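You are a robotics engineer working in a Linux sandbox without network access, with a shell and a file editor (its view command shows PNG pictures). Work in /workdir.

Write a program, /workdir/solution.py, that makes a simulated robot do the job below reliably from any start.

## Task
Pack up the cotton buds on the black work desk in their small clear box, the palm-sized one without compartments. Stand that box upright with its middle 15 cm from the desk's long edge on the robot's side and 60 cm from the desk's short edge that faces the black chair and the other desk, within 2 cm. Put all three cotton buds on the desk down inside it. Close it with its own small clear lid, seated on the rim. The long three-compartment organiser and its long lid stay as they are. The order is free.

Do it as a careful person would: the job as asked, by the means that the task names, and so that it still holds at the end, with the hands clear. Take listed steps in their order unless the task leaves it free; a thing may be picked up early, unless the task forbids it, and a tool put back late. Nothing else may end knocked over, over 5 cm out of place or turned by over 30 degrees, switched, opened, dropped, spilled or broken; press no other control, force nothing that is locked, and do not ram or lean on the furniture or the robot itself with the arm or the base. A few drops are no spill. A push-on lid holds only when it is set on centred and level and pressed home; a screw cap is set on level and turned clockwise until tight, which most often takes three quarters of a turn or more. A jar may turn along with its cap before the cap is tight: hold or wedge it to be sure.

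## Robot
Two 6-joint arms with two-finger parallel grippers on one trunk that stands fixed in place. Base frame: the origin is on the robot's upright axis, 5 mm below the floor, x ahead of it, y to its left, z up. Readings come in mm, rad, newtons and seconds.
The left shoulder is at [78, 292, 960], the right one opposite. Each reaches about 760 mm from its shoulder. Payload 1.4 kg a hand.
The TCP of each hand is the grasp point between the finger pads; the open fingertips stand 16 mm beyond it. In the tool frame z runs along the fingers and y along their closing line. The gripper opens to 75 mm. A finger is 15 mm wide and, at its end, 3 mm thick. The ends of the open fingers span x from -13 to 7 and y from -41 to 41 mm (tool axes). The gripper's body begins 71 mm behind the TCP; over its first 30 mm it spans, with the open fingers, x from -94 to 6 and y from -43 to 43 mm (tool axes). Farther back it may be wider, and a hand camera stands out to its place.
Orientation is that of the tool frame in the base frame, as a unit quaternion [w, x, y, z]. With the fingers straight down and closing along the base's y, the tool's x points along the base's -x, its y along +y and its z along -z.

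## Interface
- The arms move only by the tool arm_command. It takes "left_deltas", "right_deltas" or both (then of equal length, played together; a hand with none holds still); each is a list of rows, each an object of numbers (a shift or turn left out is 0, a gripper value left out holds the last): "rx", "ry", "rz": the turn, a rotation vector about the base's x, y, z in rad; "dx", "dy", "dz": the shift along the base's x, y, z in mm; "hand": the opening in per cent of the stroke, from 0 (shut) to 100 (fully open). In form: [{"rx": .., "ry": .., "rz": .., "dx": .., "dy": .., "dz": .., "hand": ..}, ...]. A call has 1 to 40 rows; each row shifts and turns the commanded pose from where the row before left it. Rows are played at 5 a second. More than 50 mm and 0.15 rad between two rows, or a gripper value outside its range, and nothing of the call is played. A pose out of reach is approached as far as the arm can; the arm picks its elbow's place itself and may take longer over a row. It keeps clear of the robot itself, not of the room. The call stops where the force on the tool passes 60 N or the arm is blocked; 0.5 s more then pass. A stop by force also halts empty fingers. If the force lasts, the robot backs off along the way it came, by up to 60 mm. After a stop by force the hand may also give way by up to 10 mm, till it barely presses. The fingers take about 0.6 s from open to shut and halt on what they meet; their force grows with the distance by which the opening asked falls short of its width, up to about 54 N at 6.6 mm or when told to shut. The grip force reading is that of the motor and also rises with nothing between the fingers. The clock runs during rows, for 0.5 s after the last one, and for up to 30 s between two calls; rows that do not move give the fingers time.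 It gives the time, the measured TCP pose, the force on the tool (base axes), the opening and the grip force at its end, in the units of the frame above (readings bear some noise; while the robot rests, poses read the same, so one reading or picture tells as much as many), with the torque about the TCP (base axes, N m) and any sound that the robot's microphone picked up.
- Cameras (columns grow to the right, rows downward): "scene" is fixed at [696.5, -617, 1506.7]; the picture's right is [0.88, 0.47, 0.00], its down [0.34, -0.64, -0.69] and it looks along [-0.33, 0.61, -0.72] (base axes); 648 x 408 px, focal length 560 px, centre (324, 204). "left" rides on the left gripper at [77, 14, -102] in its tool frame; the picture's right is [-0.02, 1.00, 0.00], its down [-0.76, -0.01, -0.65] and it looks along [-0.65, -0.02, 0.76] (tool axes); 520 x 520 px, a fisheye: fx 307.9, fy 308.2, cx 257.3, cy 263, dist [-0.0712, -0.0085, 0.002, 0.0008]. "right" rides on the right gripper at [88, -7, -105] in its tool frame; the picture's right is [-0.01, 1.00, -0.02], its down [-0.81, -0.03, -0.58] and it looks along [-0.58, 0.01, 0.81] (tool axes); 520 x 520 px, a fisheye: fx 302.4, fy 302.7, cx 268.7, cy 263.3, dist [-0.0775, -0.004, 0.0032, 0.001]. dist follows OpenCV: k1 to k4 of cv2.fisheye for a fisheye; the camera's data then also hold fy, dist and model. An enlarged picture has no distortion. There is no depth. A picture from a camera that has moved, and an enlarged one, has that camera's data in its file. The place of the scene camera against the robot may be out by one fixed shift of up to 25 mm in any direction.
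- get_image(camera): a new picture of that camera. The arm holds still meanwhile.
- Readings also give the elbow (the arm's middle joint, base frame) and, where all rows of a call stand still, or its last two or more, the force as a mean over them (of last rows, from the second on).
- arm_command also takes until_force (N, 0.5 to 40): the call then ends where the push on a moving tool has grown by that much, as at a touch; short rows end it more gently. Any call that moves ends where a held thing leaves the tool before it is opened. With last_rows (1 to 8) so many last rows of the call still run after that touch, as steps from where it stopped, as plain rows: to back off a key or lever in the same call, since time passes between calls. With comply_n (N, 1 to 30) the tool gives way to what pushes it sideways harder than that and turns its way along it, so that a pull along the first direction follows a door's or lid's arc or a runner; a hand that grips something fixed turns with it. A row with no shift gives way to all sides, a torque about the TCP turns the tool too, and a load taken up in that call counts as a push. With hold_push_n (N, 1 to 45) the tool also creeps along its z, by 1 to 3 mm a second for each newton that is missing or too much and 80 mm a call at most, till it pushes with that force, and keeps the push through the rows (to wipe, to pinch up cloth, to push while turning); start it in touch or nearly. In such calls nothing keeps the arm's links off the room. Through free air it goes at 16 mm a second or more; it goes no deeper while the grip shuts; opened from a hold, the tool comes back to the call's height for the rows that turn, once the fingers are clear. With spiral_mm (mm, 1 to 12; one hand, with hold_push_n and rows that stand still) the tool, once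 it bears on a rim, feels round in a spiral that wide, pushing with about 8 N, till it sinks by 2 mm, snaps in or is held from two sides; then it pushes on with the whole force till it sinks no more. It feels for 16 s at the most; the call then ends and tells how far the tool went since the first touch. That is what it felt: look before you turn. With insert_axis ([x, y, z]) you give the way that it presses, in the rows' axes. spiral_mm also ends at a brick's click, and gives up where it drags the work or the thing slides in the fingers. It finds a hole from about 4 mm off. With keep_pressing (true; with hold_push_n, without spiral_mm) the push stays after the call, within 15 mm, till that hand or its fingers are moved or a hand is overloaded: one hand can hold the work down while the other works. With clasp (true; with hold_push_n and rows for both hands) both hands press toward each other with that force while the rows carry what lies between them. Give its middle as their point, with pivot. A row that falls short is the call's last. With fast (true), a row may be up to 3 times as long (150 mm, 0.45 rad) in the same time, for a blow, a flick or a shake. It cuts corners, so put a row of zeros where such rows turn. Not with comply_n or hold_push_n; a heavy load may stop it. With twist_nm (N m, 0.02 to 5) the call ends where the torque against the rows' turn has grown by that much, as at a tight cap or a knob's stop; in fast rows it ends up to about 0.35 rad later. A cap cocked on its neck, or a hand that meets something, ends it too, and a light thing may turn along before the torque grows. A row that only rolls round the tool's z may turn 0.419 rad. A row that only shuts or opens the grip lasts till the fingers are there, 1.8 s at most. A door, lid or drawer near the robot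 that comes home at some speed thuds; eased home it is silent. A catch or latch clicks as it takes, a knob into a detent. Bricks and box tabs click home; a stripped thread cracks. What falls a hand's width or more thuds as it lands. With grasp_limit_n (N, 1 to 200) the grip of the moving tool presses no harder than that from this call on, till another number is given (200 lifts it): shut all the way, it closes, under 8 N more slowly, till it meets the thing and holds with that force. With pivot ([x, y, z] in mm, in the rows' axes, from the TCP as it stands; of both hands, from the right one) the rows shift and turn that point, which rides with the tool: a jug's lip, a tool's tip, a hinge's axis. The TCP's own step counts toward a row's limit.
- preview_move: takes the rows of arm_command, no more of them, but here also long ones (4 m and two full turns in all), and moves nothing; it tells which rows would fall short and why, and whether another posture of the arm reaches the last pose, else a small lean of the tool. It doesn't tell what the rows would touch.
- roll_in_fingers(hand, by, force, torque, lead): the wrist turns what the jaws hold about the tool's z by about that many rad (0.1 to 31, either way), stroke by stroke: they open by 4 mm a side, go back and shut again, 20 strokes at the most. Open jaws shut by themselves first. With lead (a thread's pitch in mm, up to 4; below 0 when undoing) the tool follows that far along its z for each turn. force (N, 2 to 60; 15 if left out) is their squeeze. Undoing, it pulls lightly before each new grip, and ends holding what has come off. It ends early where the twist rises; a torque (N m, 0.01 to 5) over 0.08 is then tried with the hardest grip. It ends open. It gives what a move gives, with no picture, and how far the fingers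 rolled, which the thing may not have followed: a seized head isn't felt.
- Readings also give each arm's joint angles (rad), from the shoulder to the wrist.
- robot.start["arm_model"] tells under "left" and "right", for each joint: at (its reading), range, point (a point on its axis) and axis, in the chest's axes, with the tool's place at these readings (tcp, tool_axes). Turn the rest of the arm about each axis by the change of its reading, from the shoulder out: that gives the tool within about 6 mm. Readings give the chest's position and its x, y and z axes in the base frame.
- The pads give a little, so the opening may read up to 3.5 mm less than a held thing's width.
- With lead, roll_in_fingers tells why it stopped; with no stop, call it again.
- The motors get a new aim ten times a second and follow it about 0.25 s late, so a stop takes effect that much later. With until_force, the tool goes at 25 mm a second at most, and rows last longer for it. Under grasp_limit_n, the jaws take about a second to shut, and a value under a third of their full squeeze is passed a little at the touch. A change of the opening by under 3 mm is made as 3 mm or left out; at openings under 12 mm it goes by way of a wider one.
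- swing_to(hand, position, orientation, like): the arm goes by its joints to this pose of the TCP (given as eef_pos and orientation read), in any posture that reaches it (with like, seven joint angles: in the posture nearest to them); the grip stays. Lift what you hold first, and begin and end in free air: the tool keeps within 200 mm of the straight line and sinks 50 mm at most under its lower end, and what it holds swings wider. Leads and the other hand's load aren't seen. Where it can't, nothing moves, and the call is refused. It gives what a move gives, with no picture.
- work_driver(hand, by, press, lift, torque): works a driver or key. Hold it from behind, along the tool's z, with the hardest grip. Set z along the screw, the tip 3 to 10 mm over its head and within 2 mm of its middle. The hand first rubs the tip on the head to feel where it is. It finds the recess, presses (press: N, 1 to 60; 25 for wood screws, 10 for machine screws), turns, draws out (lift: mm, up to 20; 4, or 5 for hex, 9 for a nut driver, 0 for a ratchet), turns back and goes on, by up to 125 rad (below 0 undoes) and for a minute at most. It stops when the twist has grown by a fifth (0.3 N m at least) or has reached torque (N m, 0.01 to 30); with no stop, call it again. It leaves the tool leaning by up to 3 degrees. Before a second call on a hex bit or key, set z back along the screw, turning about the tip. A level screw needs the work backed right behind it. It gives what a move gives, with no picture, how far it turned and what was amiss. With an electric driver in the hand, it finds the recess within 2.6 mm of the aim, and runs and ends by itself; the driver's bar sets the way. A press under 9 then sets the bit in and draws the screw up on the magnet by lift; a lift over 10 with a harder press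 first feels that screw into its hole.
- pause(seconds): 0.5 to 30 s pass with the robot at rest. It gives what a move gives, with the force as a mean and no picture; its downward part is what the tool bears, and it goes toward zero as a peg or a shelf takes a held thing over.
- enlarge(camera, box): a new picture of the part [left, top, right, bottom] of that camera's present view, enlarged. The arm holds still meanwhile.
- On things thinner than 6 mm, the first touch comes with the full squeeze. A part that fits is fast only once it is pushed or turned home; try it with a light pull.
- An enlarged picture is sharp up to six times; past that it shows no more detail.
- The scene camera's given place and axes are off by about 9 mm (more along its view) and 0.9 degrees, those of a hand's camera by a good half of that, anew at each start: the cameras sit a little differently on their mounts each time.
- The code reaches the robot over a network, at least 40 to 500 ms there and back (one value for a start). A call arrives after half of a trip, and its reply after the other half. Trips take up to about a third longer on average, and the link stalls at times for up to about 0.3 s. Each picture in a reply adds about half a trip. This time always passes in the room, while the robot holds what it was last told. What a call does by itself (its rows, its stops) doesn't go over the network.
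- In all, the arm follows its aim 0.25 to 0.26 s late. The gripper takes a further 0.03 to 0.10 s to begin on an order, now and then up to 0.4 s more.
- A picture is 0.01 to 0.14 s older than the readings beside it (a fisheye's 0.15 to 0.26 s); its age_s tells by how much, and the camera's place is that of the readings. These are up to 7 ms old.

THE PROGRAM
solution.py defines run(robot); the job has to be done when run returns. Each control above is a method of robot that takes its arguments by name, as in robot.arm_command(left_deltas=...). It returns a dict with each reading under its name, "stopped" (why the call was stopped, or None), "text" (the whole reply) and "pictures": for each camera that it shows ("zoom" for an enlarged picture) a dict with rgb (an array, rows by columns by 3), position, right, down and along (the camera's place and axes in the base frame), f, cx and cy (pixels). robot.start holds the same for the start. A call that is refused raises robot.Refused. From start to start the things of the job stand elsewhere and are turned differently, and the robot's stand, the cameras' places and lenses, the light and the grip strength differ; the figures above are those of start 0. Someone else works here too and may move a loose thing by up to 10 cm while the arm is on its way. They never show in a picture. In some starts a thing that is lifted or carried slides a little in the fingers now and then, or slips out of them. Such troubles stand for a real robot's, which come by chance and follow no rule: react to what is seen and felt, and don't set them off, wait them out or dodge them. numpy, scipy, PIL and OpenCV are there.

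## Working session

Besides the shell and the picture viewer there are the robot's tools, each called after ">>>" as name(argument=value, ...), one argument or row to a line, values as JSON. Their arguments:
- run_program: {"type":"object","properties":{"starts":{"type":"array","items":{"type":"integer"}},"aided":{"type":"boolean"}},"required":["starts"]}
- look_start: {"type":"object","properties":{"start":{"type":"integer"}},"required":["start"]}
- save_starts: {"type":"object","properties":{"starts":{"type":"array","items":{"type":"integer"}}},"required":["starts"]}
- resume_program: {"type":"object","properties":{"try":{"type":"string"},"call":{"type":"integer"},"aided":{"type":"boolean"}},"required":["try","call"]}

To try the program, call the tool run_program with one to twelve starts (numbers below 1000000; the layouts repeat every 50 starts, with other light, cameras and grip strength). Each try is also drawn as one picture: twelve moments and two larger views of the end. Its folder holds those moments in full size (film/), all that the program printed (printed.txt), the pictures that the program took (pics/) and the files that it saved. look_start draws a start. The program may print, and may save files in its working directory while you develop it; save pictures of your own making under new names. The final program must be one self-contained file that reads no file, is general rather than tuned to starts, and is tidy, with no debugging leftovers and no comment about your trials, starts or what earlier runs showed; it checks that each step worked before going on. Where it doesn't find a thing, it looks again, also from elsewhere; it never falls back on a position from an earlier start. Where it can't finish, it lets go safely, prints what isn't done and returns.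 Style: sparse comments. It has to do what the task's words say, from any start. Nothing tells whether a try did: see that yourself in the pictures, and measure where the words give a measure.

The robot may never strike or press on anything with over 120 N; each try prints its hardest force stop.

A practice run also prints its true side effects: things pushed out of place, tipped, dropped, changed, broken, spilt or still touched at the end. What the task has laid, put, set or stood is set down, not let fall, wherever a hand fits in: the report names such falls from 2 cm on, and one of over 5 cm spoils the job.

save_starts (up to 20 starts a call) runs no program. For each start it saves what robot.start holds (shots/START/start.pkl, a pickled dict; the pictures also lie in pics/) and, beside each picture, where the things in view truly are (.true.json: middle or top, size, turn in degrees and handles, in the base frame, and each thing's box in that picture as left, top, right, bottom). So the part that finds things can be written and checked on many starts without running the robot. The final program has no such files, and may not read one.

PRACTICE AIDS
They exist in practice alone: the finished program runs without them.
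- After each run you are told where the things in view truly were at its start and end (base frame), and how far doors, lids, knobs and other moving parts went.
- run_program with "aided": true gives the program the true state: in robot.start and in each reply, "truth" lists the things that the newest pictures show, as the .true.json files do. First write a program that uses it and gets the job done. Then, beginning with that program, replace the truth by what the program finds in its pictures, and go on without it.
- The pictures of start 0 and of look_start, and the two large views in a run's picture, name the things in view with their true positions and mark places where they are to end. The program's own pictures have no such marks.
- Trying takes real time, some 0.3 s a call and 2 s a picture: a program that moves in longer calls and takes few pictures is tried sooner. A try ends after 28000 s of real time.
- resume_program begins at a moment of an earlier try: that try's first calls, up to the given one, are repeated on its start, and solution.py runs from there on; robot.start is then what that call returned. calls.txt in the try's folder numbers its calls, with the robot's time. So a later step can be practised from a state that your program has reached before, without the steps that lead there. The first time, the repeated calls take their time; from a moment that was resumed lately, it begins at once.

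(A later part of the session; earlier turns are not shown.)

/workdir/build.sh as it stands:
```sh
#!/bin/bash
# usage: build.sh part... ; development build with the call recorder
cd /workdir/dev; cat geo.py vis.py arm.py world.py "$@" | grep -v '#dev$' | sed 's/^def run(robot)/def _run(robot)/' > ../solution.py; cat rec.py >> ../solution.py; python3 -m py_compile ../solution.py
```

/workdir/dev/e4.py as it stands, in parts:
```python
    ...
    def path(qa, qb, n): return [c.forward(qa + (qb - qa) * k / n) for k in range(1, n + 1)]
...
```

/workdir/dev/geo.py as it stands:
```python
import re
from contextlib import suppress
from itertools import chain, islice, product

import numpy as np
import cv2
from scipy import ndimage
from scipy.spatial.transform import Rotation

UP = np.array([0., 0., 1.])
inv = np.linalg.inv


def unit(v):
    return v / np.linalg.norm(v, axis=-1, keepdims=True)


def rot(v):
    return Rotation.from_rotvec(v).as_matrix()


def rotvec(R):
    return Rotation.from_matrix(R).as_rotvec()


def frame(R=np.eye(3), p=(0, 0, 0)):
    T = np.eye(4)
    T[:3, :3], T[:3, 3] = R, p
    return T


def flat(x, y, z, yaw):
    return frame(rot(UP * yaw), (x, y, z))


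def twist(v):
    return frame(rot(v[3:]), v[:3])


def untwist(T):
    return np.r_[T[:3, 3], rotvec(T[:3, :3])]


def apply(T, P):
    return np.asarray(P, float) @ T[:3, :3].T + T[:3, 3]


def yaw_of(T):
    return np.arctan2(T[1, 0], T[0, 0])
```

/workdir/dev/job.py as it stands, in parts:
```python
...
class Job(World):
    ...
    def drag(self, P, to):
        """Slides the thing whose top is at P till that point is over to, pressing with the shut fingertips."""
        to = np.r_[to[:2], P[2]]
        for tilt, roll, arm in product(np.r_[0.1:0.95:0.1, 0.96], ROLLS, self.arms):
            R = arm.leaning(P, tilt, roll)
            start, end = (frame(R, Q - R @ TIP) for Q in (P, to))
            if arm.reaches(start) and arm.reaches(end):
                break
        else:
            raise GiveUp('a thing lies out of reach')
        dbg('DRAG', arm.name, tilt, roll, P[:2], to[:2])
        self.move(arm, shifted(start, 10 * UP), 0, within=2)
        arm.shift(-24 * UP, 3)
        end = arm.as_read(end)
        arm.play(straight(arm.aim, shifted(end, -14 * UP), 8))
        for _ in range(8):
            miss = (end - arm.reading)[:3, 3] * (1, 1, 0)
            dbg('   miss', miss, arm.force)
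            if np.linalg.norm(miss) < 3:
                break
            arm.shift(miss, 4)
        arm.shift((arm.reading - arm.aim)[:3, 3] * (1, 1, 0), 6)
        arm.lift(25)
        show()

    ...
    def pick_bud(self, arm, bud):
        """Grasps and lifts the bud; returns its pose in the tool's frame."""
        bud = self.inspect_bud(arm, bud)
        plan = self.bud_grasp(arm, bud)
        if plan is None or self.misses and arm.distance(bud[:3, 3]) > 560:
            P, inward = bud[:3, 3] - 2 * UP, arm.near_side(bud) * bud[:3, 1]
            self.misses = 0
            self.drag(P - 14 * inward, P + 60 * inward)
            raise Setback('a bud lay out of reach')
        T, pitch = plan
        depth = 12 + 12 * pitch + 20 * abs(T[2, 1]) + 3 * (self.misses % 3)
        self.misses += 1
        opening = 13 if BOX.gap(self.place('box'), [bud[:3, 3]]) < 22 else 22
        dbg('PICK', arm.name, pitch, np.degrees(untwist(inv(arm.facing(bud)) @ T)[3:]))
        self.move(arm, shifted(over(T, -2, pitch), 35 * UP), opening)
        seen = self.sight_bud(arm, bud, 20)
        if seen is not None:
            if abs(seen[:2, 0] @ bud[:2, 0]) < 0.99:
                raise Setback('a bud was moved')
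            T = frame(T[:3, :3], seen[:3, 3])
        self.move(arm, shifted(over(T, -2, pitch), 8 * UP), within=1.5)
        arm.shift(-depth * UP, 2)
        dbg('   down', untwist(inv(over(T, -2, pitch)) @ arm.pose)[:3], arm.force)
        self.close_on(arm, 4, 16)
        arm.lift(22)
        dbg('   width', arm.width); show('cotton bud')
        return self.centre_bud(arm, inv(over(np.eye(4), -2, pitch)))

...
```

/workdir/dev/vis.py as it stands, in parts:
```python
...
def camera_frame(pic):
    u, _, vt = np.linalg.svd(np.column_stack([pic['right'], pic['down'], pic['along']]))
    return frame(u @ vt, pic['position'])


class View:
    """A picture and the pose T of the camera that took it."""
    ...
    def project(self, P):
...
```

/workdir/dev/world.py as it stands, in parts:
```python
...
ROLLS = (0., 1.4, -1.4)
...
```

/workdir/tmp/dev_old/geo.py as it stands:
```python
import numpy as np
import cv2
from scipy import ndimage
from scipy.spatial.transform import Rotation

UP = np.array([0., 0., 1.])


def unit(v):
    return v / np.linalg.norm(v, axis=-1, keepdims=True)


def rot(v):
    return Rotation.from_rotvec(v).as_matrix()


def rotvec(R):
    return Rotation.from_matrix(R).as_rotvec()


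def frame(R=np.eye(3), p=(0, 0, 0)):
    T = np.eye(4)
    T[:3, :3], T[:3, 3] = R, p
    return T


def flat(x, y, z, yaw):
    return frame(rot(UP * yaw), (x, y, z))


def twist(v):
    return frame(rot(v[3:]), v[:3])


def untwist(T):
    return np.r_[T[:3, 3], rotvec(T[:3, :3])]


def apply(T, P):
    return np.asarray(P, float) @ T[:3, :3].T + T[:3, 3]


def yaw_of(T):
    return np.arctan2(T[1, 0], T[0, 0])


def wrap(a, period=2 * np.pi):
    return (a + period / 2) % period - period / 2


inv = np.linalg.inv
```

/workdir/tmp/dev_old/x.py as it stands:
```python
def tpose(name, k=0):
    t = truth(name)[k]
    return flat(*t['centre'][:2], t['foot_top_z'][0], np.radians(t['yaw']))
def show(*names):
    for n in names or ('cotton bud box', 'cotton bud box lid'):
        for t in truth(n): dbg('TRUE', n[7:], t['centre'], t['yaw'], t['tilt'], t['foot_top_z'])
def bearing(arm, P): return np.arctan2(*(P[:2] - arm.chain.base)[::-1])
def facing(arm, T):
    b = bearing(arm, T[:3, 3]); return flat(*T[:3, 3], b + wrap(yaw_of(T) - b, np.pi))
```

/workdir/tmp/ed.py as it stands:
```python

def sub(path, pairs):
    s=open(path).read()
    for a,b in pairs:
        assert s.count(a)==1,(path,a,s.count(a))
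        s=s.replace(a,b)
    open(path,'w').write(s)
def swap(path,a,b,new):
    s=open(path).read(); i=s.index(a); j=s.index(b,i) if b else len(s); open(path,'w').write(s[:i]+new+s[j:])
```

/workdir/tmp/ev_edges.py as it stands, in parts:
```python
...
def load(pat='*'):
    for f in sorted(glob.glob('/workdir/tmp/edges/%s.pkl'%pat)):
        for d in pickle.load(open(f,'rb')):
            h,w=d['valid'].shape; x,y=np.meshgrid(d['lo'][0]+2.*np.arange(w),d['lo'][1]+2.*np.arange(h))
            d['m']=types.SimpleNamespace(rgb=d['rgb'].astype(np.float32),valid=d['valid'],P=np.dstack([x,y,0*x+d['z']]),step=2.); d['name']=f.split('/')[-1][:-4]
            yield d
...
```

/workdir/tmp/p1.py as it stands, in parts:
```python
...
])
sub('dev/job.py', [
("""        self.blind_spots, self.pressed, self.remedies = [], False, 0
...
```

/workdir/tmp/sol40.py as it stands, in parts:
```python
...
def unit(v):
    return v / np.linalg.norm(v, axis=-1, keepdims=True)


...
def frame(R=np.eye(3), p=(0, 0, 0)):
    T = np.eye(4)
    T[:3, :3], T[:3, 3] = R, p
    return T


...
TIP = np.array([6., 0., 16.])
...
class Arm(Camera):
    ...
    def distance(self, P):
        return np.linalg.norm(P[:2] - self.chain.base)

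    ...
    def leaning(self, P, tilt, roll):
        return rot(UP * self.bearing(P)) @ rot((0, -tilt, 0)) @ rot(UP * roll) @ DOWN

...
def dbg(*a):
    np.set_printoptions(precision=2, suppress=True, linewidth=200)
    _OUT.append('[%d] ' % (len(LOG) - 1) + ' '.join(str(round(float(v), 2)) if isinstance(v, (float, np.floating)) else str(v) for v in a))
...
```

View /workdir/tmp/a.png

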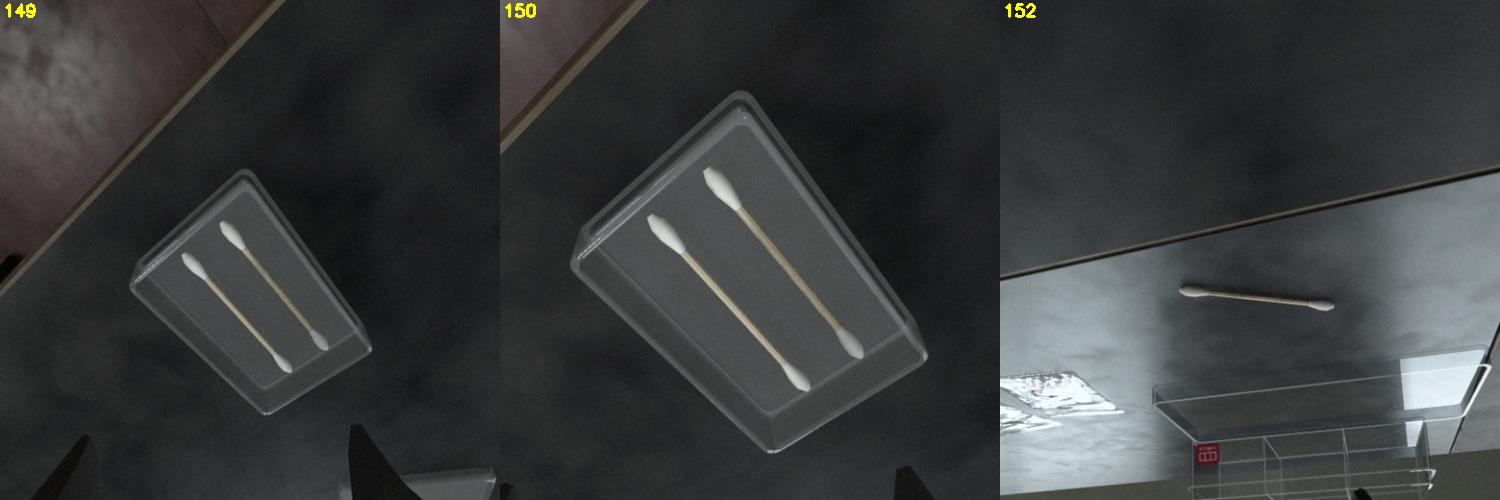

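```bash
cd /workdir; for d in runs/*_start*; do [ -f $d/dbg.txt ] && grep -E "\] bud (left|right|scene)|\] DRAG|SETBACK a bud lay" $d/dbg.txt | sed 's/  */ /g' | awk -v n=$(basename $d) '/\] bud /{b=$0} /DRAG/{d=$0} /a bud lay/{print n, b, "|", d}'; done | awk '!s[$2$3$4$5$6]++' | cut -c1-150 | head -60; python3 - <<'EOF'
import json,glob,numpy as np,re
rows={}
for f in glob.glob('/workdir/shots/*/pics/*scene.true.json'):
    j=json.load(open(f)); L=j if isinstance(j,list) else next(v for v in j.values() if isinstance(v,list))
    s=int(re.search(r'shots/(\d+)',f).group(1))
    for t in L:
        if t['name']=='cotton bud':
            c=np.array(t['centre'][:2]); d=min(np.linalg.norm(c-(78,y)) for y in (292,-292))
            if d<560: continue
            g=[]
            for o in L:
                if o is t or 'centre' not in o or 'size' not in o or 'desk' in o['name']: continue
                a=np.radians(o.get('yaw',0)); R=np.array([[np.cos(a),np.sin(a)],[-np.sin(a),np.cos(a)]])
                p=abs(R@(c-o['centre'][:2]))-np.array(o['size'][:2])/2
                g.append((round(np.linalg.norm(np.maximum(p,0))),o['name']))
            rows[s%50,round(d)]=sorted(g)[:2]
for k in sorted(rows,key=lambda k:-k[1]): print(k,rows[k])
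EOF
```

```text
050_start24 [145] bud left 1.0 (np.float64(73.75), np.float32(1.395742), np.float32(0.22234482), np.float32(5.449644)) [0.77 2.03] | [145] DRAG left 0
050_start58 [142] bud left 1.0 (np.float64(73.5), np.float32(1.4630363), np.float32(0.18653442), np.float32(3.1443982)) [-0.66 6.24] | [142] DRAG left
050_start77 [138] bud left 1.0 (np.float64(75.0), np.float32(1.7730535), np.float32(0.15427393), np.float32(3.3062077)) [ 3.16 -1.76] | [138] DRAG lef
062_start124 [113] bud left 0.49 (np.float64(73.5), np.float32(1.1482736), np.float32(0.15445457), np.float32(6.0447507)) [0.5 2.34] | [113] DRAG left
062_start158 [199] bud left 1.0 (np.float64(73.75), np.float32(1.9664055), np.float32(0.19232616), np.float32(3.3529058)) [-4.88 2.7 ] | [199] DRAG le
065_start208 [185] bud left 1.0 (np.float64(72.75), np.float32(1.3997469), np.float32(0.09499386), np.float32(3.7258177)) [-5.97 4.97] | [185] DRAG le
065_start208 [220] bud left 1.0 (np.float64(74.5), np.float32(1.7612633), np.float32(0.13664134), np.float32(6.1491413)) [-3.3 3.63] | [220] DRAG left
067_start216 [144] bud left 1.0 (np.float64(74.5), np.float32(1.9082559), np.float32(0.17738548), np.float32(6.4734583)) [-3.14 0.32] | [144] DRAG lef
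070_start224 [175] bud left [-2.23 4.29] | [175] DRAG left 0.7 1.4 [666.84 53.3 ] [597.76 26.78]
072_start324 [120] bud left [-2.93 1.69] | [120] DRAG left 0.7 1.4 [666.14 50.71] [597.05 24.19]
074_start325 [151] bud left [4.88 2.6 ] | [151] DRAG left 0.4 1.4 [659.32 205.94] [609.43 151.29]
074_start326 [135] bud left [2.41 1.9 ] | [135] DRAG left 0.5 1.4 [676.99 309.04] [610.48 276.6 ]
075_start326 [135] bud left [3.12 1.03] | [135] DRAG left 0.5 1.4 [679.68 307.2 ] [613.27 274.57]
079_start42 [143] bud left [-2.43 -4.47] | [143] DRAG left 0.4 1.4 [640.7 99.7] [629.41 172.83]
122_start527 [157] bud left [-1.66 1.43] | [157] DRAG left 0.5 1.4 [692.72 244.04] [637.83 293.67]
124_start527 [184] bud left [1.74 0.03] | [184] DRAG left 0.5 1.4 [701.6 239.19] [644.22 285.91]
124_start596 [118] bud left [11.71 0.56] | [118] DRAG left 0.7 1.4 [728.41 165.34] [698.27 97.76]
124_start596 [140] bud left [ 9.48 -1.59] | [140] DRAG left 0.7 1.4 [696.47 99.64] [633.1 61.42]
(41, 684) [(115, 'cotton bud box lid'), (163, 'cotton bud')]
(46, 648) [(157, 'practice tile'), (264, 'cotton bud')]
(24, 629) [(112, 'cotton bud box lid'), (215, 'cotton bud')]
(47, 628) [(167, 'cotton bud'), (341, 'cotton bud')]
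(8, 622) [(132, 'cotton bud box lid'), (253, 'cotton bud')]
(49, 610) [(126, 'cotton bud'), (265, 'cotton bud box lid')]
(27, 599) [(200, 'cotton bud'), (251, 'cotton bud box lid')]
(42, 594) [(91, 'cotton bud box lid'), (99, 'cotton bud')]
(25, 576) [(106, 'cotton bud box lid'), (197, 'practice tile')]
(10, 576) [(119, 'cotton bud'), (294, 'cotton bud box lid')]
(10, 575) [(120, 'cotton bud'), (295, 'cotton bud box lid')]
(26, 573) [(215, 'cotton bud box lid'), (291, 'cotton bud')]
(10, 571) [(119, 'cotton bud'), (187, 'cotton bud box lid')]
(28, 566) [(191, 'cotton bud'), (297, 'cotton bud box lid')]
(2, 564) [(66, 'practice tile'), (229, 'cotton bud')]
```

```bash
cd /workdir; python3 - <<'EOF'
import sys,pickle,cv2,numpy as np,json,glob
sys.path.insert(0,'dev')
from vis import *
T=[]
for s in (641,646):
    st=pickle.load(open('shots/%d/start.pkl'%s,'rb')); p=st['pictures']['scene']
    j=json.load(open(glob.glob('shots/%d/pics/*scene.true.json'%s)[0])); L=j if isinstance(j,list) else next(v for v in j.values() if isinstance(v,list))
    z=next(t for t in L if t['name']=='work desk')['top'][2]
    v=View(p,camera_frame(p)); X,Y=np.meshgrid(np.arange(1100,300,-1.),np.arange(450,-350,-1.),indexing='ij')
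    uv=v.project(np.stack([X,Y,X*0+z],-1)).astype(np.float32)
    T.append(cv2.remap(np.array(p['rgb'])[...,::-1].copy(),uv[...,0],uv[...,1],cv2.INTER_CUBIC))
cv2.imwrite('tmp/a.png',np.hstack(T))
EOF
```

```text
(no output)
```

View /workdir/tmp/a.png

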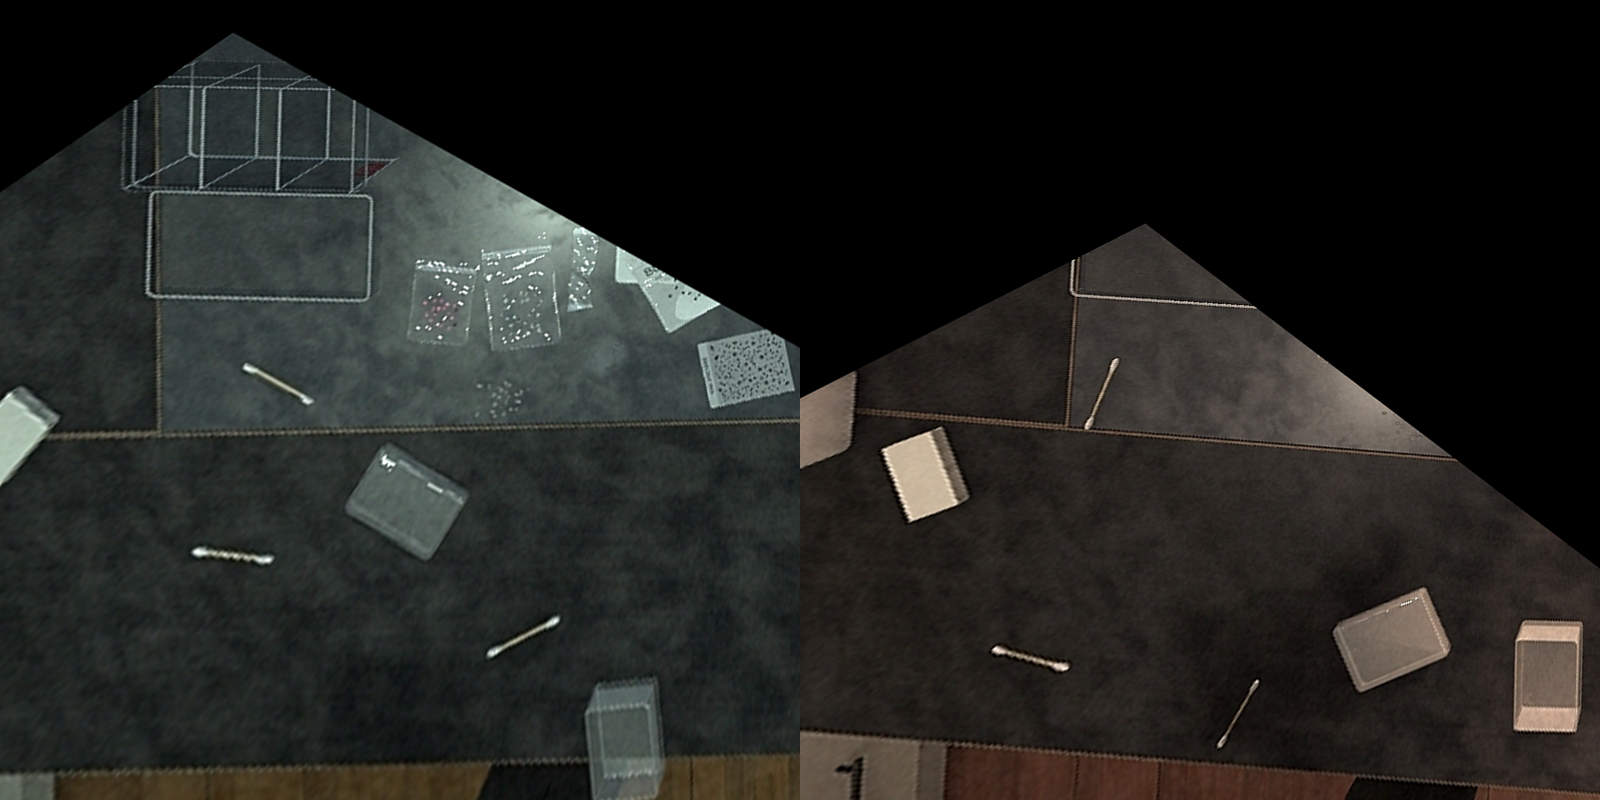

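```bash
cd /workdir; cat > tmp/p2.py <<'EOF'
import sys; sys.path.insert(0,'tmp')
from ed import sub
sub('dev/job.py', [
('''pressing with the shut fingertips."""
        to = np.r_[to[:2], P[2]]
        for tilt, roll, arm in product(np.r_[0.1:0.95:0.1, 0.96], ROLLS, self.arms):
            R = arm.leaning(P, tilt, roll)
            start, end = (frame(R, Q - R @ TIP) for Q in (P, to))
''', '''pressing with the shut fingertips.
        If P is just out of reach, they start as near to it as they can."""
        to = np.r_[to[:2], P[2]]
        for short, tilt, roll, arm in product(range(0, 45, 4), np.r_[0.1:0.95:0.1, 0.96], ROLLS, self.arms):
            R = arm.leaning(P, tilt, roll)
            start, end = (frame(R, Q - R @ TIP) for Q in (P + short * unit(to - P), to))
'''),
("""dbg('DRAG', arm.name, tilt, roll, P[:2], to[:2])""", """dbg('DRAG', arm.name, tilt, roll, P[:2], to[:2], short)"""),
("""            self.drag(P - 14 * inward, P + 60 * inward)
""", """            self.drag(P - np.interp(arm.distance(P), (580, 680), (14, 25)) * inward, P + 60 * inward)
"""),
])
EOF
python3 tmp/p2.py; ./build.sh x.py job.py
```

```text
(no output)
```

>>> run_program(
  starts=[591,641,691,741,791,646,696,597,598,599,625,674],
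  aided=true,
)

```text
start 591: the program ran to its end; ended at 1000 s after 350 calls; force stops 0; side effects: none; picture: runs/125_start591/film.png
truly, at the start (base frame, mm): cotton bud box middle [416.0, -212.0, 762.0], turned 6.0 degrees; work desk top [738.0, 45.0, 752.0], turned -89.0 degrees; cotton bud middle [579.0, 167.0, 754.0], turned 84.0 degrees; cotton bud middle [503.0, -110.0, 754.0], turned -63.0 degrees; cotton bud middle [741.0, 125.0, 754.0], turned -118.0 degrees; cotton bud box lid middle [632.0, 1.0, 756.0], turned -121.0 degrees
truly, at the end (base frame, mm): cotton bud box middle [536.0, 18.0, 762.0], turned 11.0 degrees; work desk top [738.0, 45.0, 752.0], turned -89.0 degrees; cotton bud middle [535.0, 7.0, 758.0], turned -172.0 degrees; cotton bud middle [531.0, 30.0, 758.0], turned 9.0 degrees; cotton bud middle [534.0, 17.0, 758.0], turned -172.0 degrees; cotton bud box lid middle [537.0, 18.0, 771.0], turned -169.0 degrees; sixty second key middle [687.0, 499.0, 842.0], slid to -0.0 (shut 0.0, open 2.0)
truly, parts that move: sixty second key slides from 0 (shut) to 2 (open) mm: -0 at the start, -0 to -0 on the way, -0 at the end; thirty second key slides from 0 (shut) to 2 (open) mm: -0 at the start, -0 to -0 on the way, -0 at the end
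VERDICT goal [  8. -13.] buds 3 lid [1. 0. 9.] 0 setbacks 2 sets 1 presses 1

start 641: the program ran to its end; ended at 831 s after 305 calls; force stops 0; side effects: none; picture: runs/125_start641/film.png
truly, at the start (base frame, mm): cotton bud box middle [416.0, -212.0, 762.0], turned 6.0 degrees; work desk top [738.0, 45.0, 752.0], turned -89.0 degrees; cotton bud middle [579.0, 167.0, 754.0], turned 84.0 degrees; cotton bud middle [503.0, -110.0, 754.0], turned -63.0 degrees; cotton bud middle [741.0, 125.0, 754.0], turned -118.0 degrees; cotton bud box lid middle [632.0, 1.0, 756.0], turned -121.0 degrees
truly, at the end (base frame, mm): cotton bud box middle [536.0, 24.0, 762.0], turned 4.0 degrees; work desk top [738.0, 45.0, 752.0], turned -89.0 degrees; cotton bud middle [532.0, 16.0, 758.0], turned -179.0 degrees; cotton bud middle [530.0, 48.0, 758.0], turned 4.0 degrees; cotton bud middle [531.0, 29.0, 758.0], turned -179.0 degrees; cotton bud box lid middle [536.0, 24.0, 771.0], turned 4.0 degrees; sixty second key middle [687.0, 499.0, 842.0], slid to -0.0 (shut 0.0, open 2.0)
truly, parts that move: sixty second key slides from 0 (shut) to 2 (open) mm: -0 at the start, -0 to -0 on the way, -0 at the end; thirty second key slides from 0 (shut) to 2 (open) mm: -0 at the start, -0 to -0 on the way, -0 at the end
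VERDICT goal [ 8. -7.] buds 3 lid [0. 0. 9.] 0 setbacks 2 sets 1 presses 1

start 691: the program ran to its end; ended at 774 s after 302 calls; force stops 0; side effects: none; picture: runs/125_start691/film.png
truly, at the start (base frame, mm): cotton bud box middle [416.0, -212.0, 762.0], turned 6.0 degrees; work desk top [738.0, 45.0, 752.0], turned -89.0 degrees; cotton bud middle [579.0, 167.0, 754.0], turned 84.0 degrees; cotton bud middle [503.0, -110.0, 754.0], turned -63.0 degrees; cotton bud middle [741.0, 125.0, 754.0], turned -118.0 degrees; cotton bud box lid middle [632.0, 1.0, 756.0], turned -121.0 degrees
truly, at the end (base frame, mm): cotton bud box middle [535.0, 22.0, 762.0], turned 11.0 degrees; work desk top [738.0, 45.0, 752.0], turned -89.0 degrees; cotton bud middle [532.0, 22.0, 758.0], turned -175.0 degrees; cotton bud middle [526.0, 44.0, 758.0], turned 11.0 degrees; cotton bud middle [530.0, 33.0, 758.0], turned -172.0 degrees; cotton bud box lid middle [535.0, 22.0, 771.0], turned 11.0 degrees; sixty second key middle [687.0, 499.0, 842.0], slid to -0.0 (shut 0.0, open 2.0)
truly, parts that move: sixty second key slides from 0 (shut) to 2 (open) mm: -0 at the start, -0 to -0 on the way, -0 at the end; thirty second key slides from 0 (shut) to 2 (open) mm: -0 at the start, -0 to -0 on the way, -0 at the end
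VERDICT goal [ 7. -9.] buds 3 lid [0. 0. 9.] 0 setbacks 2 sets 1 presses 1

start 741: the program ran to its end; ended at 901 s after 341 calls; force stops 0; side effects: none; picture: runs/125_start741/film.png
truly, at the start (base frame, mm): cotton bud box middle [416.0, -212.0, 762.0], turned 6.0 degrees; work desk top [738.0, 45.0, 752.0], turned -89.0 degrees; cotton bud middle [579.0, 167.0, 754.0], turned 84.0 degrees; cotton bud middle [503.0, -110.0, 754.0], turned -63.0 degrees; cotton bud middle [741.0, 125.0, 754.0], turned -118.0 degrees; cotton bud box lid middle [632.0, 1.0, 756.0], turned -121.0 degrees
truly, at the end (base frame, mm): cotton bud box middle [536.0, 29.0, 762.0], turned 1.0 degrees; work desk top [738.0, 45.0, 752.0], turned -89.0 degrees; cotton bud middle [536.0, 10.0, 758.0], turned -179.0 degrees; cotton bud middle [532.0, 54.0, 758.0], turned 1.0 degrees; cotton bud middle [533.0, 36.0, 758.0], turned -179.0 degrees; cotton bud box lid middle [536.0, 29.0, 771.0], turned 2.0 degrees; sixty second key middle [687.0, 499.0, 842.0], slid to -0.0 (shut 0.0, open 2.0)
truly, parts that move: sixty second key slides from 0 (shut) to 2 (open) mm: -0 at the start, -0 to -0 on the way, -0 at the end; thirty second key slides from 0 (shut) to 2 (open) mm: -0 at the start, -0 to -0 on the way, -0 at the end
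VERDICT goal [ 8. -2.] buds 3 lid [0. 0. 9.] 0 setbacks 3 sets 1 presses 1

start 791: the program ran to its end; ended at 780 s after 310 calls; force stops 0; side effects: none; picture: runs/125_start791/film.png
truly, at the start (base frame, mm): cotton bud box middle [416.0, -212.0, 762.0], turned 6.0 degrees; work desk top [738.0, 45.0, 752.0], turned -89.0 degrees; cotton bud middle [579.0, 167.0, 754.0], turned 84.0 degrees; cotton bud middle [503.0, -110.0, 754.0], turned -63.0 degrees; cotton bud middle [741.0, 125.0, 754.0], turned -118.0 degrees; cotton bud box lid middle [632.0, 1.0, 756.0], turned -121.0 degrees
truly, at the end (base frame, mm): cotton bud box middle [533.0, 22.0, 762.0], turned 1.0 degrees; work desk top [738.0, 45.0, 752.0], turned -89.0 degrees; cotton bud middle [532.0, 10.0, 758.0], turned 179.0 degrees; cotton bud middle [529.0, 36.0, 758.0], turned 4.0 degrees; cotton bud middle [531.0, 18.0, 758.0], turned 180.0 degrees; cotton bud box lid middle [533.0, 22.0, 771.0], turned 1.0 degrees; sixty second key middle [687.0, 499.0, 842.0], slid to -0.0 (shut 0.0, open 2.0)
truly, parts that move: sixty second key slides from 0 (shut) to 2 (open) mm: -0 at the start, -0 to -0 on the way, -0 at the end; thirty second key slides from 0 (shut) to 2 (open) mm: -0 at the start, -0 to -0 on the way, -0 at the end
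VERDICT goal [ 5. -9.] buds 3 lid [0. 0. 9.] 0 setbacks 2 sets 1 presses 1

start 646: the program ran to its end; ended at 715 s after 288 calls; force stops 0; side effects: none; picture: runs/125_start646/film.png
truly, at the start (base frame, mm): cotton bud box middle [440.0, -277.0, 755.0], turned -2.0 degrees; work desk top [701.0, -10.0, 745.0], turned -95.0 degrees; cotton bud middle [455.0, 227.0, 747.0], turned 74.0 degrees; cotton bud middle [398.0, 27.0, 747.0], turned -31.0 degrees; cotton bud middle [711.0, 152.0, 747.0], turned -24.0 degrees; cotton bud box lid middle [470.0, -125.0, 749.0], turned -68.0 degrees; practice tile middle [638.0, 319.0, 750.0], turned 19.0 degrees; nail sticker sheet middle [676.0, -374.0, 745.0], its own corners [[649.0, -418.0, 745.0], [711.0, -412.0, 745.0], [703.0, -330.0, 745.0], [641.0, -336.0, 745.0]], 100% lying open
truly, at the end (base frame, mm): cotton bud box middle [497.0, 0.0, 755.0], turned -7.0 degrees; work desk top [701.0, -10.0, 745.0], turned -95.0 degrees; cotton bud middle [491.0, -18.0, 751.0], turned -7.0 degrees; cotton bud middle [494.0, 6.0, 751.0], turned -6.0 degrees; cotton bud middle [493.0, -6.0, 751.0], turned -5.0 degrees; cotton bud box lid middle [497.0, 0.0, 764.0], turned 172.0 degrees
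truly, parts that move: sixty second key slides from 0 (shut) to 2 (open) mm: -0 at the start, -0 to -0 on the way, -0 at the end; thirty second key slides from 0 (shut) to 2 (open) mm: -0 at the start, -0 to -0 on the way, -0 at the end
VERDICT goal [6. 2.] buds 3 lid [0. 0. 9.] 0 setbacks 2 sets 1 presses 1

start 696: the program ran to its end; ended at 808 s after 300 calls; force stops 0; side effects: none; picture: runs/125_start696/film.png
truly, at the start (base frame, mm): cotton bud box middle [440.0, -277.0, 755.0], turned -2.0 degrees; work desk top [701.0, -10.0, 745.0], turned -95.0 degrees; cotton bud middle [455.0, 227.0, 747.0], turned 74.0 degrees; cotton bud middle [398.0, 27.0, 747.0], turned -31.0 degrees; cotton bud middle [711.0, 152.0, 747.0], turned -24.0 degrees; cotton bud box lid middle [470.0, -124.0, 749.0], turned -68.0 degrees; practice tile middle [638.0, 319.0, 750.0], turned 19.0 degrees
truly, at the end (base frame, mm): cotton bud box middle [489.0, -2.0, 755.0], turned -6.0 degrees; work desk top [701.0, -10.0, 745.0], turned -95.0 degrees; cotton bud middle [488.0, -10.0, 751.0], turned -6.0 degrees; cotton bud middle [492.0, 16.0, 751.0], turned -9.0 degrees; cotton bud middle [490.0, 5.0, 751.0], turned -6.0 degrees; cotton bud box lid middle [489.0, -2.0, 764.0], turned 174.0 degrees; practice tile middle [638.0, 319.0, 750.0], turned 19.0 degrees; sixty second key middle [704.0, 446.0, 835.0], slid to -0.0 (shut 0.0, open 2.0)
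truly, parts that move: sixty second key slides from 0 (shut) to 2 (open) mm: -0 at the start, -0 to -0 on the way, -0 at the end; thirty second key slides from 0 (shut) to 2 (open) mm: -0 at the start, -0 to -0 on the way, -0 at the end
VERDICT goal [-2. -0.] buds 3 lid [0. 0. 9.] 0 setbacks 2 sets 1 presses 1

start 597: the program ran to its end; ended at 699 s after 279 calls; force stops 0; side effects: none; picture: runs/125_start597/film.png
truly, at the start (base frame, mm): cotton bud box middle [383.0, -296.0, 752.0], turned 3.0 degrees; work desk top [676.0, 31.0, 742.0], turned -92.0 degrees; cotton bud middle [494.0, 159.0, 744.0], turned 130.0 degrees; cotton bud middle [383.0, -74.0, 744.0], turned 81.0 degrees; cotton bud middle [686.0, 134.0, 744.0], turned 50.0 degrees; cotton bud box lid middle [535.0, -239.0, 746.0], turned -18.0 degrees; practice tile middle [613.0, 342.0, 747.0], turned -55.0 degrees
truly, at the end (base frame, mm): cotton bud box middle [468.0, 26.0, 752.0], turned -6.0 degrees; work desk top [676.0, 31.0, 742.0], turned -92.0 degrees; cotton bud middle [462.0, 3.0, 748.0], turned 175.0 degrees; cotton bud middle [465.0, 30.0, 748.0], turned -5.0 degrees; cotton bud middle [463.0, 19.0, 748.0], turned -8.0 degrees; cotton bud box lid middle [469.0, 27.0, 761.0], turned -6.0 degrees; sixty second key middle [652.0, 486.0, 832.0], slid to -0.0 (shut 0.0, open 2.0); practice tile middle [613.0, 342.0, 747.0], turned -55.0 degrees
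truly, parts that move: sixty second key slides from 0 (shut) to 2 (open) mm: -0 at the start, -0 to -0 on the way, -0 at the end; thirty second key slides from 0 (shut) to 2 (open) mm: -0 at the start, -0 to -0 on the way, -0 at the end
VERDICT goal [ 2. -2.] buds 3 lid [1. 1. 9.] 0 setbacks 1 sets 1 presses 1

start 598: the program ran to its end; ended at 719 s after 282 calls; force stops 0; side effects: none; picture: runs/125_start598/film.png
truly, at the start (base frame, mm): cotton bud box middle [429.0, -247.0, 763.0], turned -8.0 degrees; work desk top [684.0, 41.0, 754.0], turned -94.0 degrees; cotton bud middle [487.0, 139.0, 756.0], turned -154.0 degrees; cotton bud middle [356.0, 12.0, 756.0], turned -96.0 degrees; cotton bud middle [607.0, 296.0, 756.0], turned 76.0 degrees; cotton bud box lid middle [648.0, -29.0, 758.0], turned 1.0 degrees
truly, at the end (base frame, mm): cotton bud box middle [478.0, 42.0, 763.0], turned -7.0 degrees; work desk top [684.0, 41.0, 754.0], turned -94.0 degrees; cotton bud middle [472.0, 27.0, 760.0], turned 176.0 degrees; cotton bud middle [475.0, 55.0, 760.0], turned 175.0 degrees; cotton bud middle [475.0, 42.0, 760.0], turned 173.0 degrees; cotton bud box lid middle [478.0, 42.0, 773.0], turned -7.0 degrees; sixty second key middle [675.0, 497.0, 843.0], slid to -0.0 (shut 0.0, open 2.0); thirty second key middle [681.0, 581.0, 843.0], slid to -0.0 (shut 0.0, open 2.0)
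truly, parts that move: sixty second key slides from 0 (shut) to 2 (open) mm: -0 at the start, -0 to -0 on the way, -0 at the end; thirty second key slides from 0 (shut) to 2 (open) mm: -0 at the start, -0 to -0 on the way, -0 at the end
VERDICT goal [ 4. -4.] buds 3 lid [ 0.  0. 10.] 0 setbacks 1 sets 1 presses 1

start 599: the program ran to its end; ended at 686 s after 261 calls; force stops 0; side effects: none; picture: runs/125_start599/film.png
truly, at the start (base frame, mm): cotton bud box middle [421.0, -113.0, 769.0], turned -9.0 degrees; work desk top [709.0, 59.0, 759.0], turned -94.0 degrees; cotton bud middle [551.0, 185.0, 761.0], turned -96.0 degrees; cotton bud middle [386.0, 59.0, 761.0], turned 150.0 degrees; cotton bud middle [681.0, 197.0, 761.0], turned 131.0 degrees; cotton bud box lid middle [585.0, -110.0, 764.0], turned -59.0 degrees
truly, at the end (base frame, mm): cotton bud box middle [501.0, 66.0, 769.0], turned -12.0 degrees; work desk top [709.0, 59.0, 759.0], turned -94.0 degrees; cotton bud middle [495.0, 53.0, 765.0], turned -15.0 degrees; cotton bud middle [500.0, 77.0, 765.0], turned 169.0 degrees; cotton bud middle [499.0, 62.0, 765.0], turned 168.0 degrees; cotton bud box lid middle [501.0, 67.0, 779.0], turned -12.0 degrees; practice tile middle [660.0, 387.0, 764.0], turned -41.0 degrees; sixty second key middle [700.0, 515.0, 849.0], slid to -0.0 (shut 0.0, open 2.0)
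truly, parts that move: sixty second key slides from 0 (shut) to 2 (open) mm: -0 at the start, -0 to -0 on the way, -0 at the end; thirty second key slides from 0 (shut) to 2 (open) mm: -0 at the start, -0 to -0 on the way, -0 at the end
VERDICT goal [2. 2.] buds 3 lid [ 0.  1. 10.] 0 setbacks 0 sets 1 presses 1

start 625: the program ran to its end; ended at 903 s after 335 calls; force stops 0; side effects: none; picture: runs/125_start625/film.png
truly, at the start (base frame, mm): cotton bud box middle [502.0, -128.0, 756.0], turned 1.0 degrees; work desk top [727.0, 146.0, 746.0], turned -87.0 degrees; cotton bud middle [378.0, 333.0, 748.0], turned -91.0 degrees; cotton bud middle [430.0, 154.0, 748.0], turned 67.0 degrees; cotton bud middle [645.0, 189.0, 748.0], turned 137.0 degrees; cotton bud box lid middle [704.0, 41.0, 750.0], turned 129.0 degrees; practice tile middle [631.0, 431.0, 751.0], turned -52.0 degrees
truly, at the end (base frame, mm): cotton bud box middle [511.0, 126.0, 756.0], turned 8.0 degrees; work desk top [727.0, 146.0, 746.0], turned -87.0 degrees; cotton bud middle [504.0, 145.0, 752.0], turned -172.0 degrees; cotton bud middle [508.0, 120.0, 752.0], turned 1.0 degrees; cotton bud middle [508.0, 138.0, 752.0], turned -173.0 degrees; cotton bud box lid middle [511.0, 126.0, 765.0], turned -171.0 degrees; practice tile middle [631.0, 431.0, 751.0], turned -52.0 degrees; sixty second key middle [662.0, 598.0, 836.0], slid to -0.0 (shut 0.0, open 2.0)
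truly, parts that move: sixty second key slides from 0 (shut) to 2 (open) mm: -0 at the start, -0 to -0 on the way, -0 at the end
VERDICT goal [-7.  1.] buds 3 lid [0. 0. 9.] 0 setbacks 0 sets 1 presses 1

start 674: the program ran to its end; ended at 723 s after 273 calls; force stops 0; side effects: none; picture: runs/125_start674/film.png
truly, at the start (base frame, mm): cotton bud box middle [410.0, -224.0, 755.0], turned -6.0 degrees; work desk top [713.0, 41.0, 745.0], turned -93.0 degrees; cotton bud middle [435.0, 33.0, 747.0], turned 104.0 degrees; cotton bud middle [408.0, -44.0, 747.0], turned -43.0 degrees; cotton bud middle [656.0, 44.0, 747.0], turned 113.0 degrees; cotton bud box lid middle [581.0, -101.0, 749.0], turned 51.0 degrees; nail sticker sheet middle [703.0, -324.0, 745.0], its own corners [[678.0, -369.0, 745.0], [740.0, -360.0, 745.0], [728.0, -279.0, 745.0], [667.0, -287.0, 745.0]], 100% lying open
truly, at the end (base frame, mm): cotton bud box middle [507.0, 41.0, 755.0], turned -12.0 degrees; work desk top [713.0, 41.0, 745.0], turned -93.0 degrees; cotton bud middle [501.0, 26.0, 751.0], turned -10.0 degrees; cotton bud middle [505.0, 50.0, 751.0], turned -10.0 degrees; cotton bud middle [503.0, 36.0, 751.0], turned 170.0 degrees; cotton bud box lid middle [508.0, 42.0, 764.0], turned -12.0 degrees; practice tile middle [638.0, 381.0, 750.0], turned 3.0 degrees; sixty second key middle [696.0, 497.0, 835.0], slid to -0.0 (shut 0.0, open 2.0)
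truly, parts that move: sixty second key slides from 0 (shut) to 2 (open) mm: -0 at the start, -0 to -0 on the way, -0 at the end; thirty second key slides from 0 (shut) to 2 (open) mm: -0 at the start, -0 to -0 on the way, -0 at the end
VERDICT goal [ 4. -1.] buds 3 lid [1. 1. 9.] 0 setbacks 1 sets 1 presses 1
```

```bash
cd /workdir; for d in runs/125_start{591,641,691,741,791,625} runs/124_start{587,593}; do echo == $d $(grep -h VERDICT $d/printed.txt | cut -c1-30); grep -E "\] edge|GOAL" $d/dbg.txt | sed 's/  */ /g' | cut -c1-100;  grep -E "see .* box|misfit.*err" $d/dbg.txt | sed 's/  */ /g' | awk '/see/{a=$3" "$4} /misfit/{sub(/.*err/,""); print a, $0}' | tail -3; done
```

```text
== runs/125_start591 VERDICT goal [ 8. -13.] buds
[29] edge 0 True 0.66 goal err [ 1.32 25.6 ]
[29] edge 1 True 0.73 goal err [ 3.7 -1.74]
[31] edge 1 True 0.67 goal err [ 6.15 -2.97]
[33] edge 0 True 0.62 goal err [ 2.1 -2.5]
[36] edge 0 True 0.54 goal err [ 0.45 -2.12]
[327] GOAL [-29.47 138.69 13.3 ] [ 5.2 -4.8]
[338] GOAL [ 5.8 -3.57 18.09] [ 5.2 -4.8]
[348] GOAL [ 3.63 -3. 17.75] [ 5.2 -4.8]
left box  [ 3.94 4.23 -3.82 -0.61]
left box  [-0.79 5.96 0.97 -0.4 ]
left box  [ 0.04 5.53 0.63 -0.62]
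== runs/125_start641 VERDICT goal [ 8. -7.] buds 3
[42] edge 0 True 0.72 goal err [-2.22 29.82]
[42] edge 1 True 0.89 goal err [ 1. -0.15]
[44] edge 1 True 0.77 goal err [ 3.55 -1.5 ]
[46] edge 0 True 0.25 goal err [ 2.09 -1.37]
[49] edge 0 True 0.49 goal err [ 0.67 -1.08]
[291] GOAL [-42.63 121.55 16.15] [ 3.62 -0.57]
[303] GOAL [ 4.88 -1.86 14.78] [ 3.62 -0.57]
left box  [ 3.33 5.51 -2.41 -0.09]
left box  [ 0.19 4.32 -0.49 -0.23]
left box  [ 0.71 4.91 -1.86 0.95]
== runs/125_start691 VERDICT goal [ 7. -9.] buds 3
[27] edge 0 True 0.7 goal err [-1.08 28.32]
[27] edge 1 True 0.25 goal err [ 0.19 -1.36]
[29] edge 1 True 0.79 goal err [ 2.28 -2.75]
[31] edge 0 True 0.17 goal err [ 1.77 -2.63]
[34] edge 0 True 0.6 goal err [-0.05 -2.26]
[289] GOAL [-26.07 88.74 16.36] [ 3.07 -2.99]
[300] GOAL [ 5.21 -0.51 17.66] [ 3.07 -2.99]
left box  [-0.31 4.48 -0.19 0.08]
left box  [ 1.21 4.09 -0.7 0.1 ]
left box  [1.49 5.83 0.6 0.14]
== runs/125_start741 VERDICT goal [ 8. -2.] buds 3
[34] edge 0 True 0.69 goal err [-0.69 27.84]
[34] edge 1 True 1.29 goal err [ 3.41 -1.82]
[36] edge 1 True 0.37 goal err [ 4.55 -2.11]
[38] edge 0 True 0.47 goal err [ 1.79 -1.84]
[41] edge 0 True 0.56 goal err [ 0.22 -1.52]
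[320] GOAL [-39.8 112.7 17.45] [2.69 4.23]
[329] GOAL [ 9.03 -4.5 14.97] [2.69 4.23]
[339] GOAL [ 4.24 -4.19 15.09] [2.69 4.23]
left box  [-1.9 1.27 0.19 -0.14]
left box  [-1.08 2.06 -2.29 0.82]
left box  [-0.86 2.37 -2.16 0.47]
== runs/125_start791 VERDICT goal [ 5. -9.] buds 3
[34] edge 0 True 0.75 goal err [-5.77 32.24]
[34] edge 1 True 0.53 goal err [-3.27 -0. ]
[36] edge 1 True 1.17 goal err [ 1.07 -2.54]
[38] edge 0 True 0.15 goal err [ 1.97 -2.63]
[41] edge 0 True 0.6 goal err [ 0.42 -2.36]
[286] GOAL [-44.23 120.64 15.95] [ 3.59 -2.31]
[297] GOAL [ 6.08 -4.88 15.17] [ 3.59 -2.31]
[308] GOAL [ 4.75 -3.01 14.82] [ 3.59 -2.31]
left box  [ 0.57 4.67 -1. 0.1 ]
left box  [ 2.88 4.15 -1.78 0.98]
left box  [ 3.55 4.02 -2.13 0.93]
== runs/125_start625 VERDICT goal [-7. 1.] buds 3
[34] edge 0 True 0.89 goal err [ 1.55 -54.24]
[34] edge 1 True 0.6 goal err [ 0.82 -4.19]
[36] edge 1 True 0.51 goal err [ 0.98 -3.41]
[38] edge 0 True 0.15 goal err [ 1.77 -3.4 ]
[41] edge 0 True 0.51 goal err [ 2.51 -3.76]
[324] GOAL [-42.8 34.04 14.91] [-4.11 -3.42]
[333] GOAL [-4.07 2.93 15.1 ] [-4.11 -3.42]
left box  [-2.77 -1.79 -1.06 -0.01]
left box  [ 0.89 -0.35 -1.6 0.22]
left box  [-1.37 -1.46 -1.4 -0.1 ]
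== runs/124_start587 VERDICT goal [-2. -8.] buds 3
[41] edge 0 True 0.69 goal err [ -7.3 -15.92]
[41] edge 1 True 0.36 goal err [-7.94 3.24]
[43] edge 1 True 0.93 goal err [-5.79 0.7 ]
[45] edge 0 True 0.07 goal err [-5.7 0.7]
[48] edge 0 True 0.39 goal err [-4.37 0.46]
[270] GOAL [ 11.86 -17.65 14.95] [-4.57 -5.05]
[280] GOAL [ 3.43 -0.29 15.01] [-4.57 -5.05]
left box  [-0.11 3.96 0.71 -0.61]
left box  [ 1.06 2.31 -0.25 -0.68]
left box  [ 0.63 2.66 -0.19 -0.62]
== runs/124_start593 VERDICT goal [1. 7.] buds 3 li
[27] edge 0 True 0.83 goal err [ -2.1 -26.97]
[27] edge 1 True 0.22 goal err [-5.01 3.2 ]
[29] edge 1 True 0.65 goal err [-3.08 1.6 ]
[31] edge 0 True 0.22 goal err [-2.32 1.58]
[34] edge 0 True 0.6 goal err [-3.18 1.54]
[237] GOAL [25.15 71.13 14.69] [-2.38 1.98]
[245] GOAL [ 2.9 4.07 14.7 ] [-2.38 1.98]
left box  [-1.99 -0.72 -1.05 -0.15]
left box  [-1.56 -0.15 -1.25 -0.25]
left box  [-0.82 -0.21 -1.24 -0.3 ]
```

```bash
cd /workdir; python3 dev/final.py && python3 -m py_compile solution.py && awk 'length>120' solution.py; wc -l solution.py; grep -nE "dbg|truth|open\(|pickle|#dev|show\(" solution.py; python3 -m pyflakes solution.py 2>&1 | head; cp solution.py dev/tidy126.py; diff dev/tidy113.py solution.py
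```

```text
1600 solution.py
python3.13: No module named pyflakes
448,450c448,450
<     smooth = cv2.GaussianBlur(m.rgb, (0, 0), 0.7)
<     warmth = np.log((smooth[..., 0] + 4) / (smooth[..., 2] + 4))
<     warm = np.clip((warmth - np.percentile(warmth[m.valid], 25) - 0.08) / 0.2, 0, 1)
---
>     level = np.log(cv2.GaussianBlur(m.rgb, (0, 0), 0.7) + 4)
>     warmth = (level[..., :1] - level[..., 1:]) / (0.1, 0.2)
>     warm = np.clip(warmth - np.percentile(warmth[m.valid], 25, axis=0) - 0.4, 0, 1).max(axis=2)
848d847
<         self.belief.set('corner', (330, -550, 0), (100, 200, 0.1))
1016c1015,1019
<         """Finds the desk's corner on the chair's side, then its edges abreast of the goal."""
---
>         """Finds the desk's corner on the chair's side, and confirms it by its edges abreast of the goal."""
>         def confirm(arm, axis, spot):
>             Q = apply(self.place('corner'), spot)
>             views = (arm.look() for roll in ROLLS if self.peer(Q, 220, roll, arm))
>             return any(self.sight_edge(arm, view, axis, Q, 50) for view in views)
1018c1021
<         for y, roll in product((-470, -580, -360), ROLLS):
---
>         for y, roll in product((-470, -360, -580), ROLLS):
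1019a1023
>             self.belief.set('corner', (330, -550, 0), (100, 200, 0.1))
1022,1030c1026,1030
<                 if self.sight_edge(arm, view, 0, P, 130) and self.sight_edge(arm, view, 1, P, 200):
<                     break
<         else:
<             raise GiveUp("the desk's corner was not found")
<         for axis, spot in ((1, (GOAL[0], 0, 0)), (0, (0, GOAL[1] - 100, 0))):
<             P = apply(self.place('corner'), spot)
<             views = (arm.look() for roll in ROLLS if self.peer(P, 220, roll, arm))
<             if not any(self.sight_edge(arm, view, axis, P, 50) for view in views):
<                 raise GiveUp("the desk's edges could not be measured")
---
>                 if (self.sight_edge(arm, view, 0, P, 130) and self.sight_edge(arm, view, 1, P, 200)
>                         and confirm(arm, 1, (GOAL[0], 0, 0)) and confirm(arm, 0, (0, GOAL[1] - 100, 0))):
>                     confirm(self.left, 0, (0, GOAL[1], 0))
>                     return
>         raise GiveUp("the desk's edges were not found")
1130c1130
<         self.blind_spots, self.pressed, self.remedies = [], False, 0
---
>         self.blind_spots, self.pressed, self.clings, self.remedies = [], False, False, 0
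1187c1187,1188
<         """Slides the thing whose top is at P till that point is over to, pressing with the shut fingertips."""
---
>         """Slides the thing whose top is at P till that point is over to, pressing with the shut fingertips.
>         If P is just out of reach, they start as near to it as they can."""
1189c1190
<         for tilt, roll, arm in product(np.r_[0.1:0.95:0.1, 0.96], ROLLS, self.arms):
---
>         for short, tilt, roll, arm in product(range(0, 45, 4), np.r_[0.1:0.95:0.1, 0.96], ROLLS, self.arms):
1191c1192
<             start, end = (frame(R, Q - R @ TIP) for Q in (P, to))
---
>             start, end = (frame(R, Q - R @ TIP) for Q in (P + short * unit(to - P), to))
1331c1332
<             self.drag(P - 14 * inward, P + 60 * inward)
---
>             self.drag(P - np.interp(arm.distance(P), (580, 680), (14, 25)) * inward, P + 60 * inward)
1444c1445,1449
<         box = self.approach_box(arm, grasp, 15, 84, 30)
---
>         try:
>             box = self.approach_box(arm, grasp, 15, 84, 30)
>         except Setback:
>             self.clings = self.lid_raised
>             raise
1549a1555
>         clings, self.clings = self.clings, False
1551a1558,1560
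>         elif wedged and (clings or self.remedies > 3 and self.remedies % 3 == 1):
>             self.free_lid(arm)
>             self.press_lid(self.locate(LID, arm))
1557,1559c1566
<             if wedged and self.remedies > 3 and self.remedies % 3 == 1:
<                 self.free_lid(arm)
<             elif not seated:
---
>             if not seated:
```

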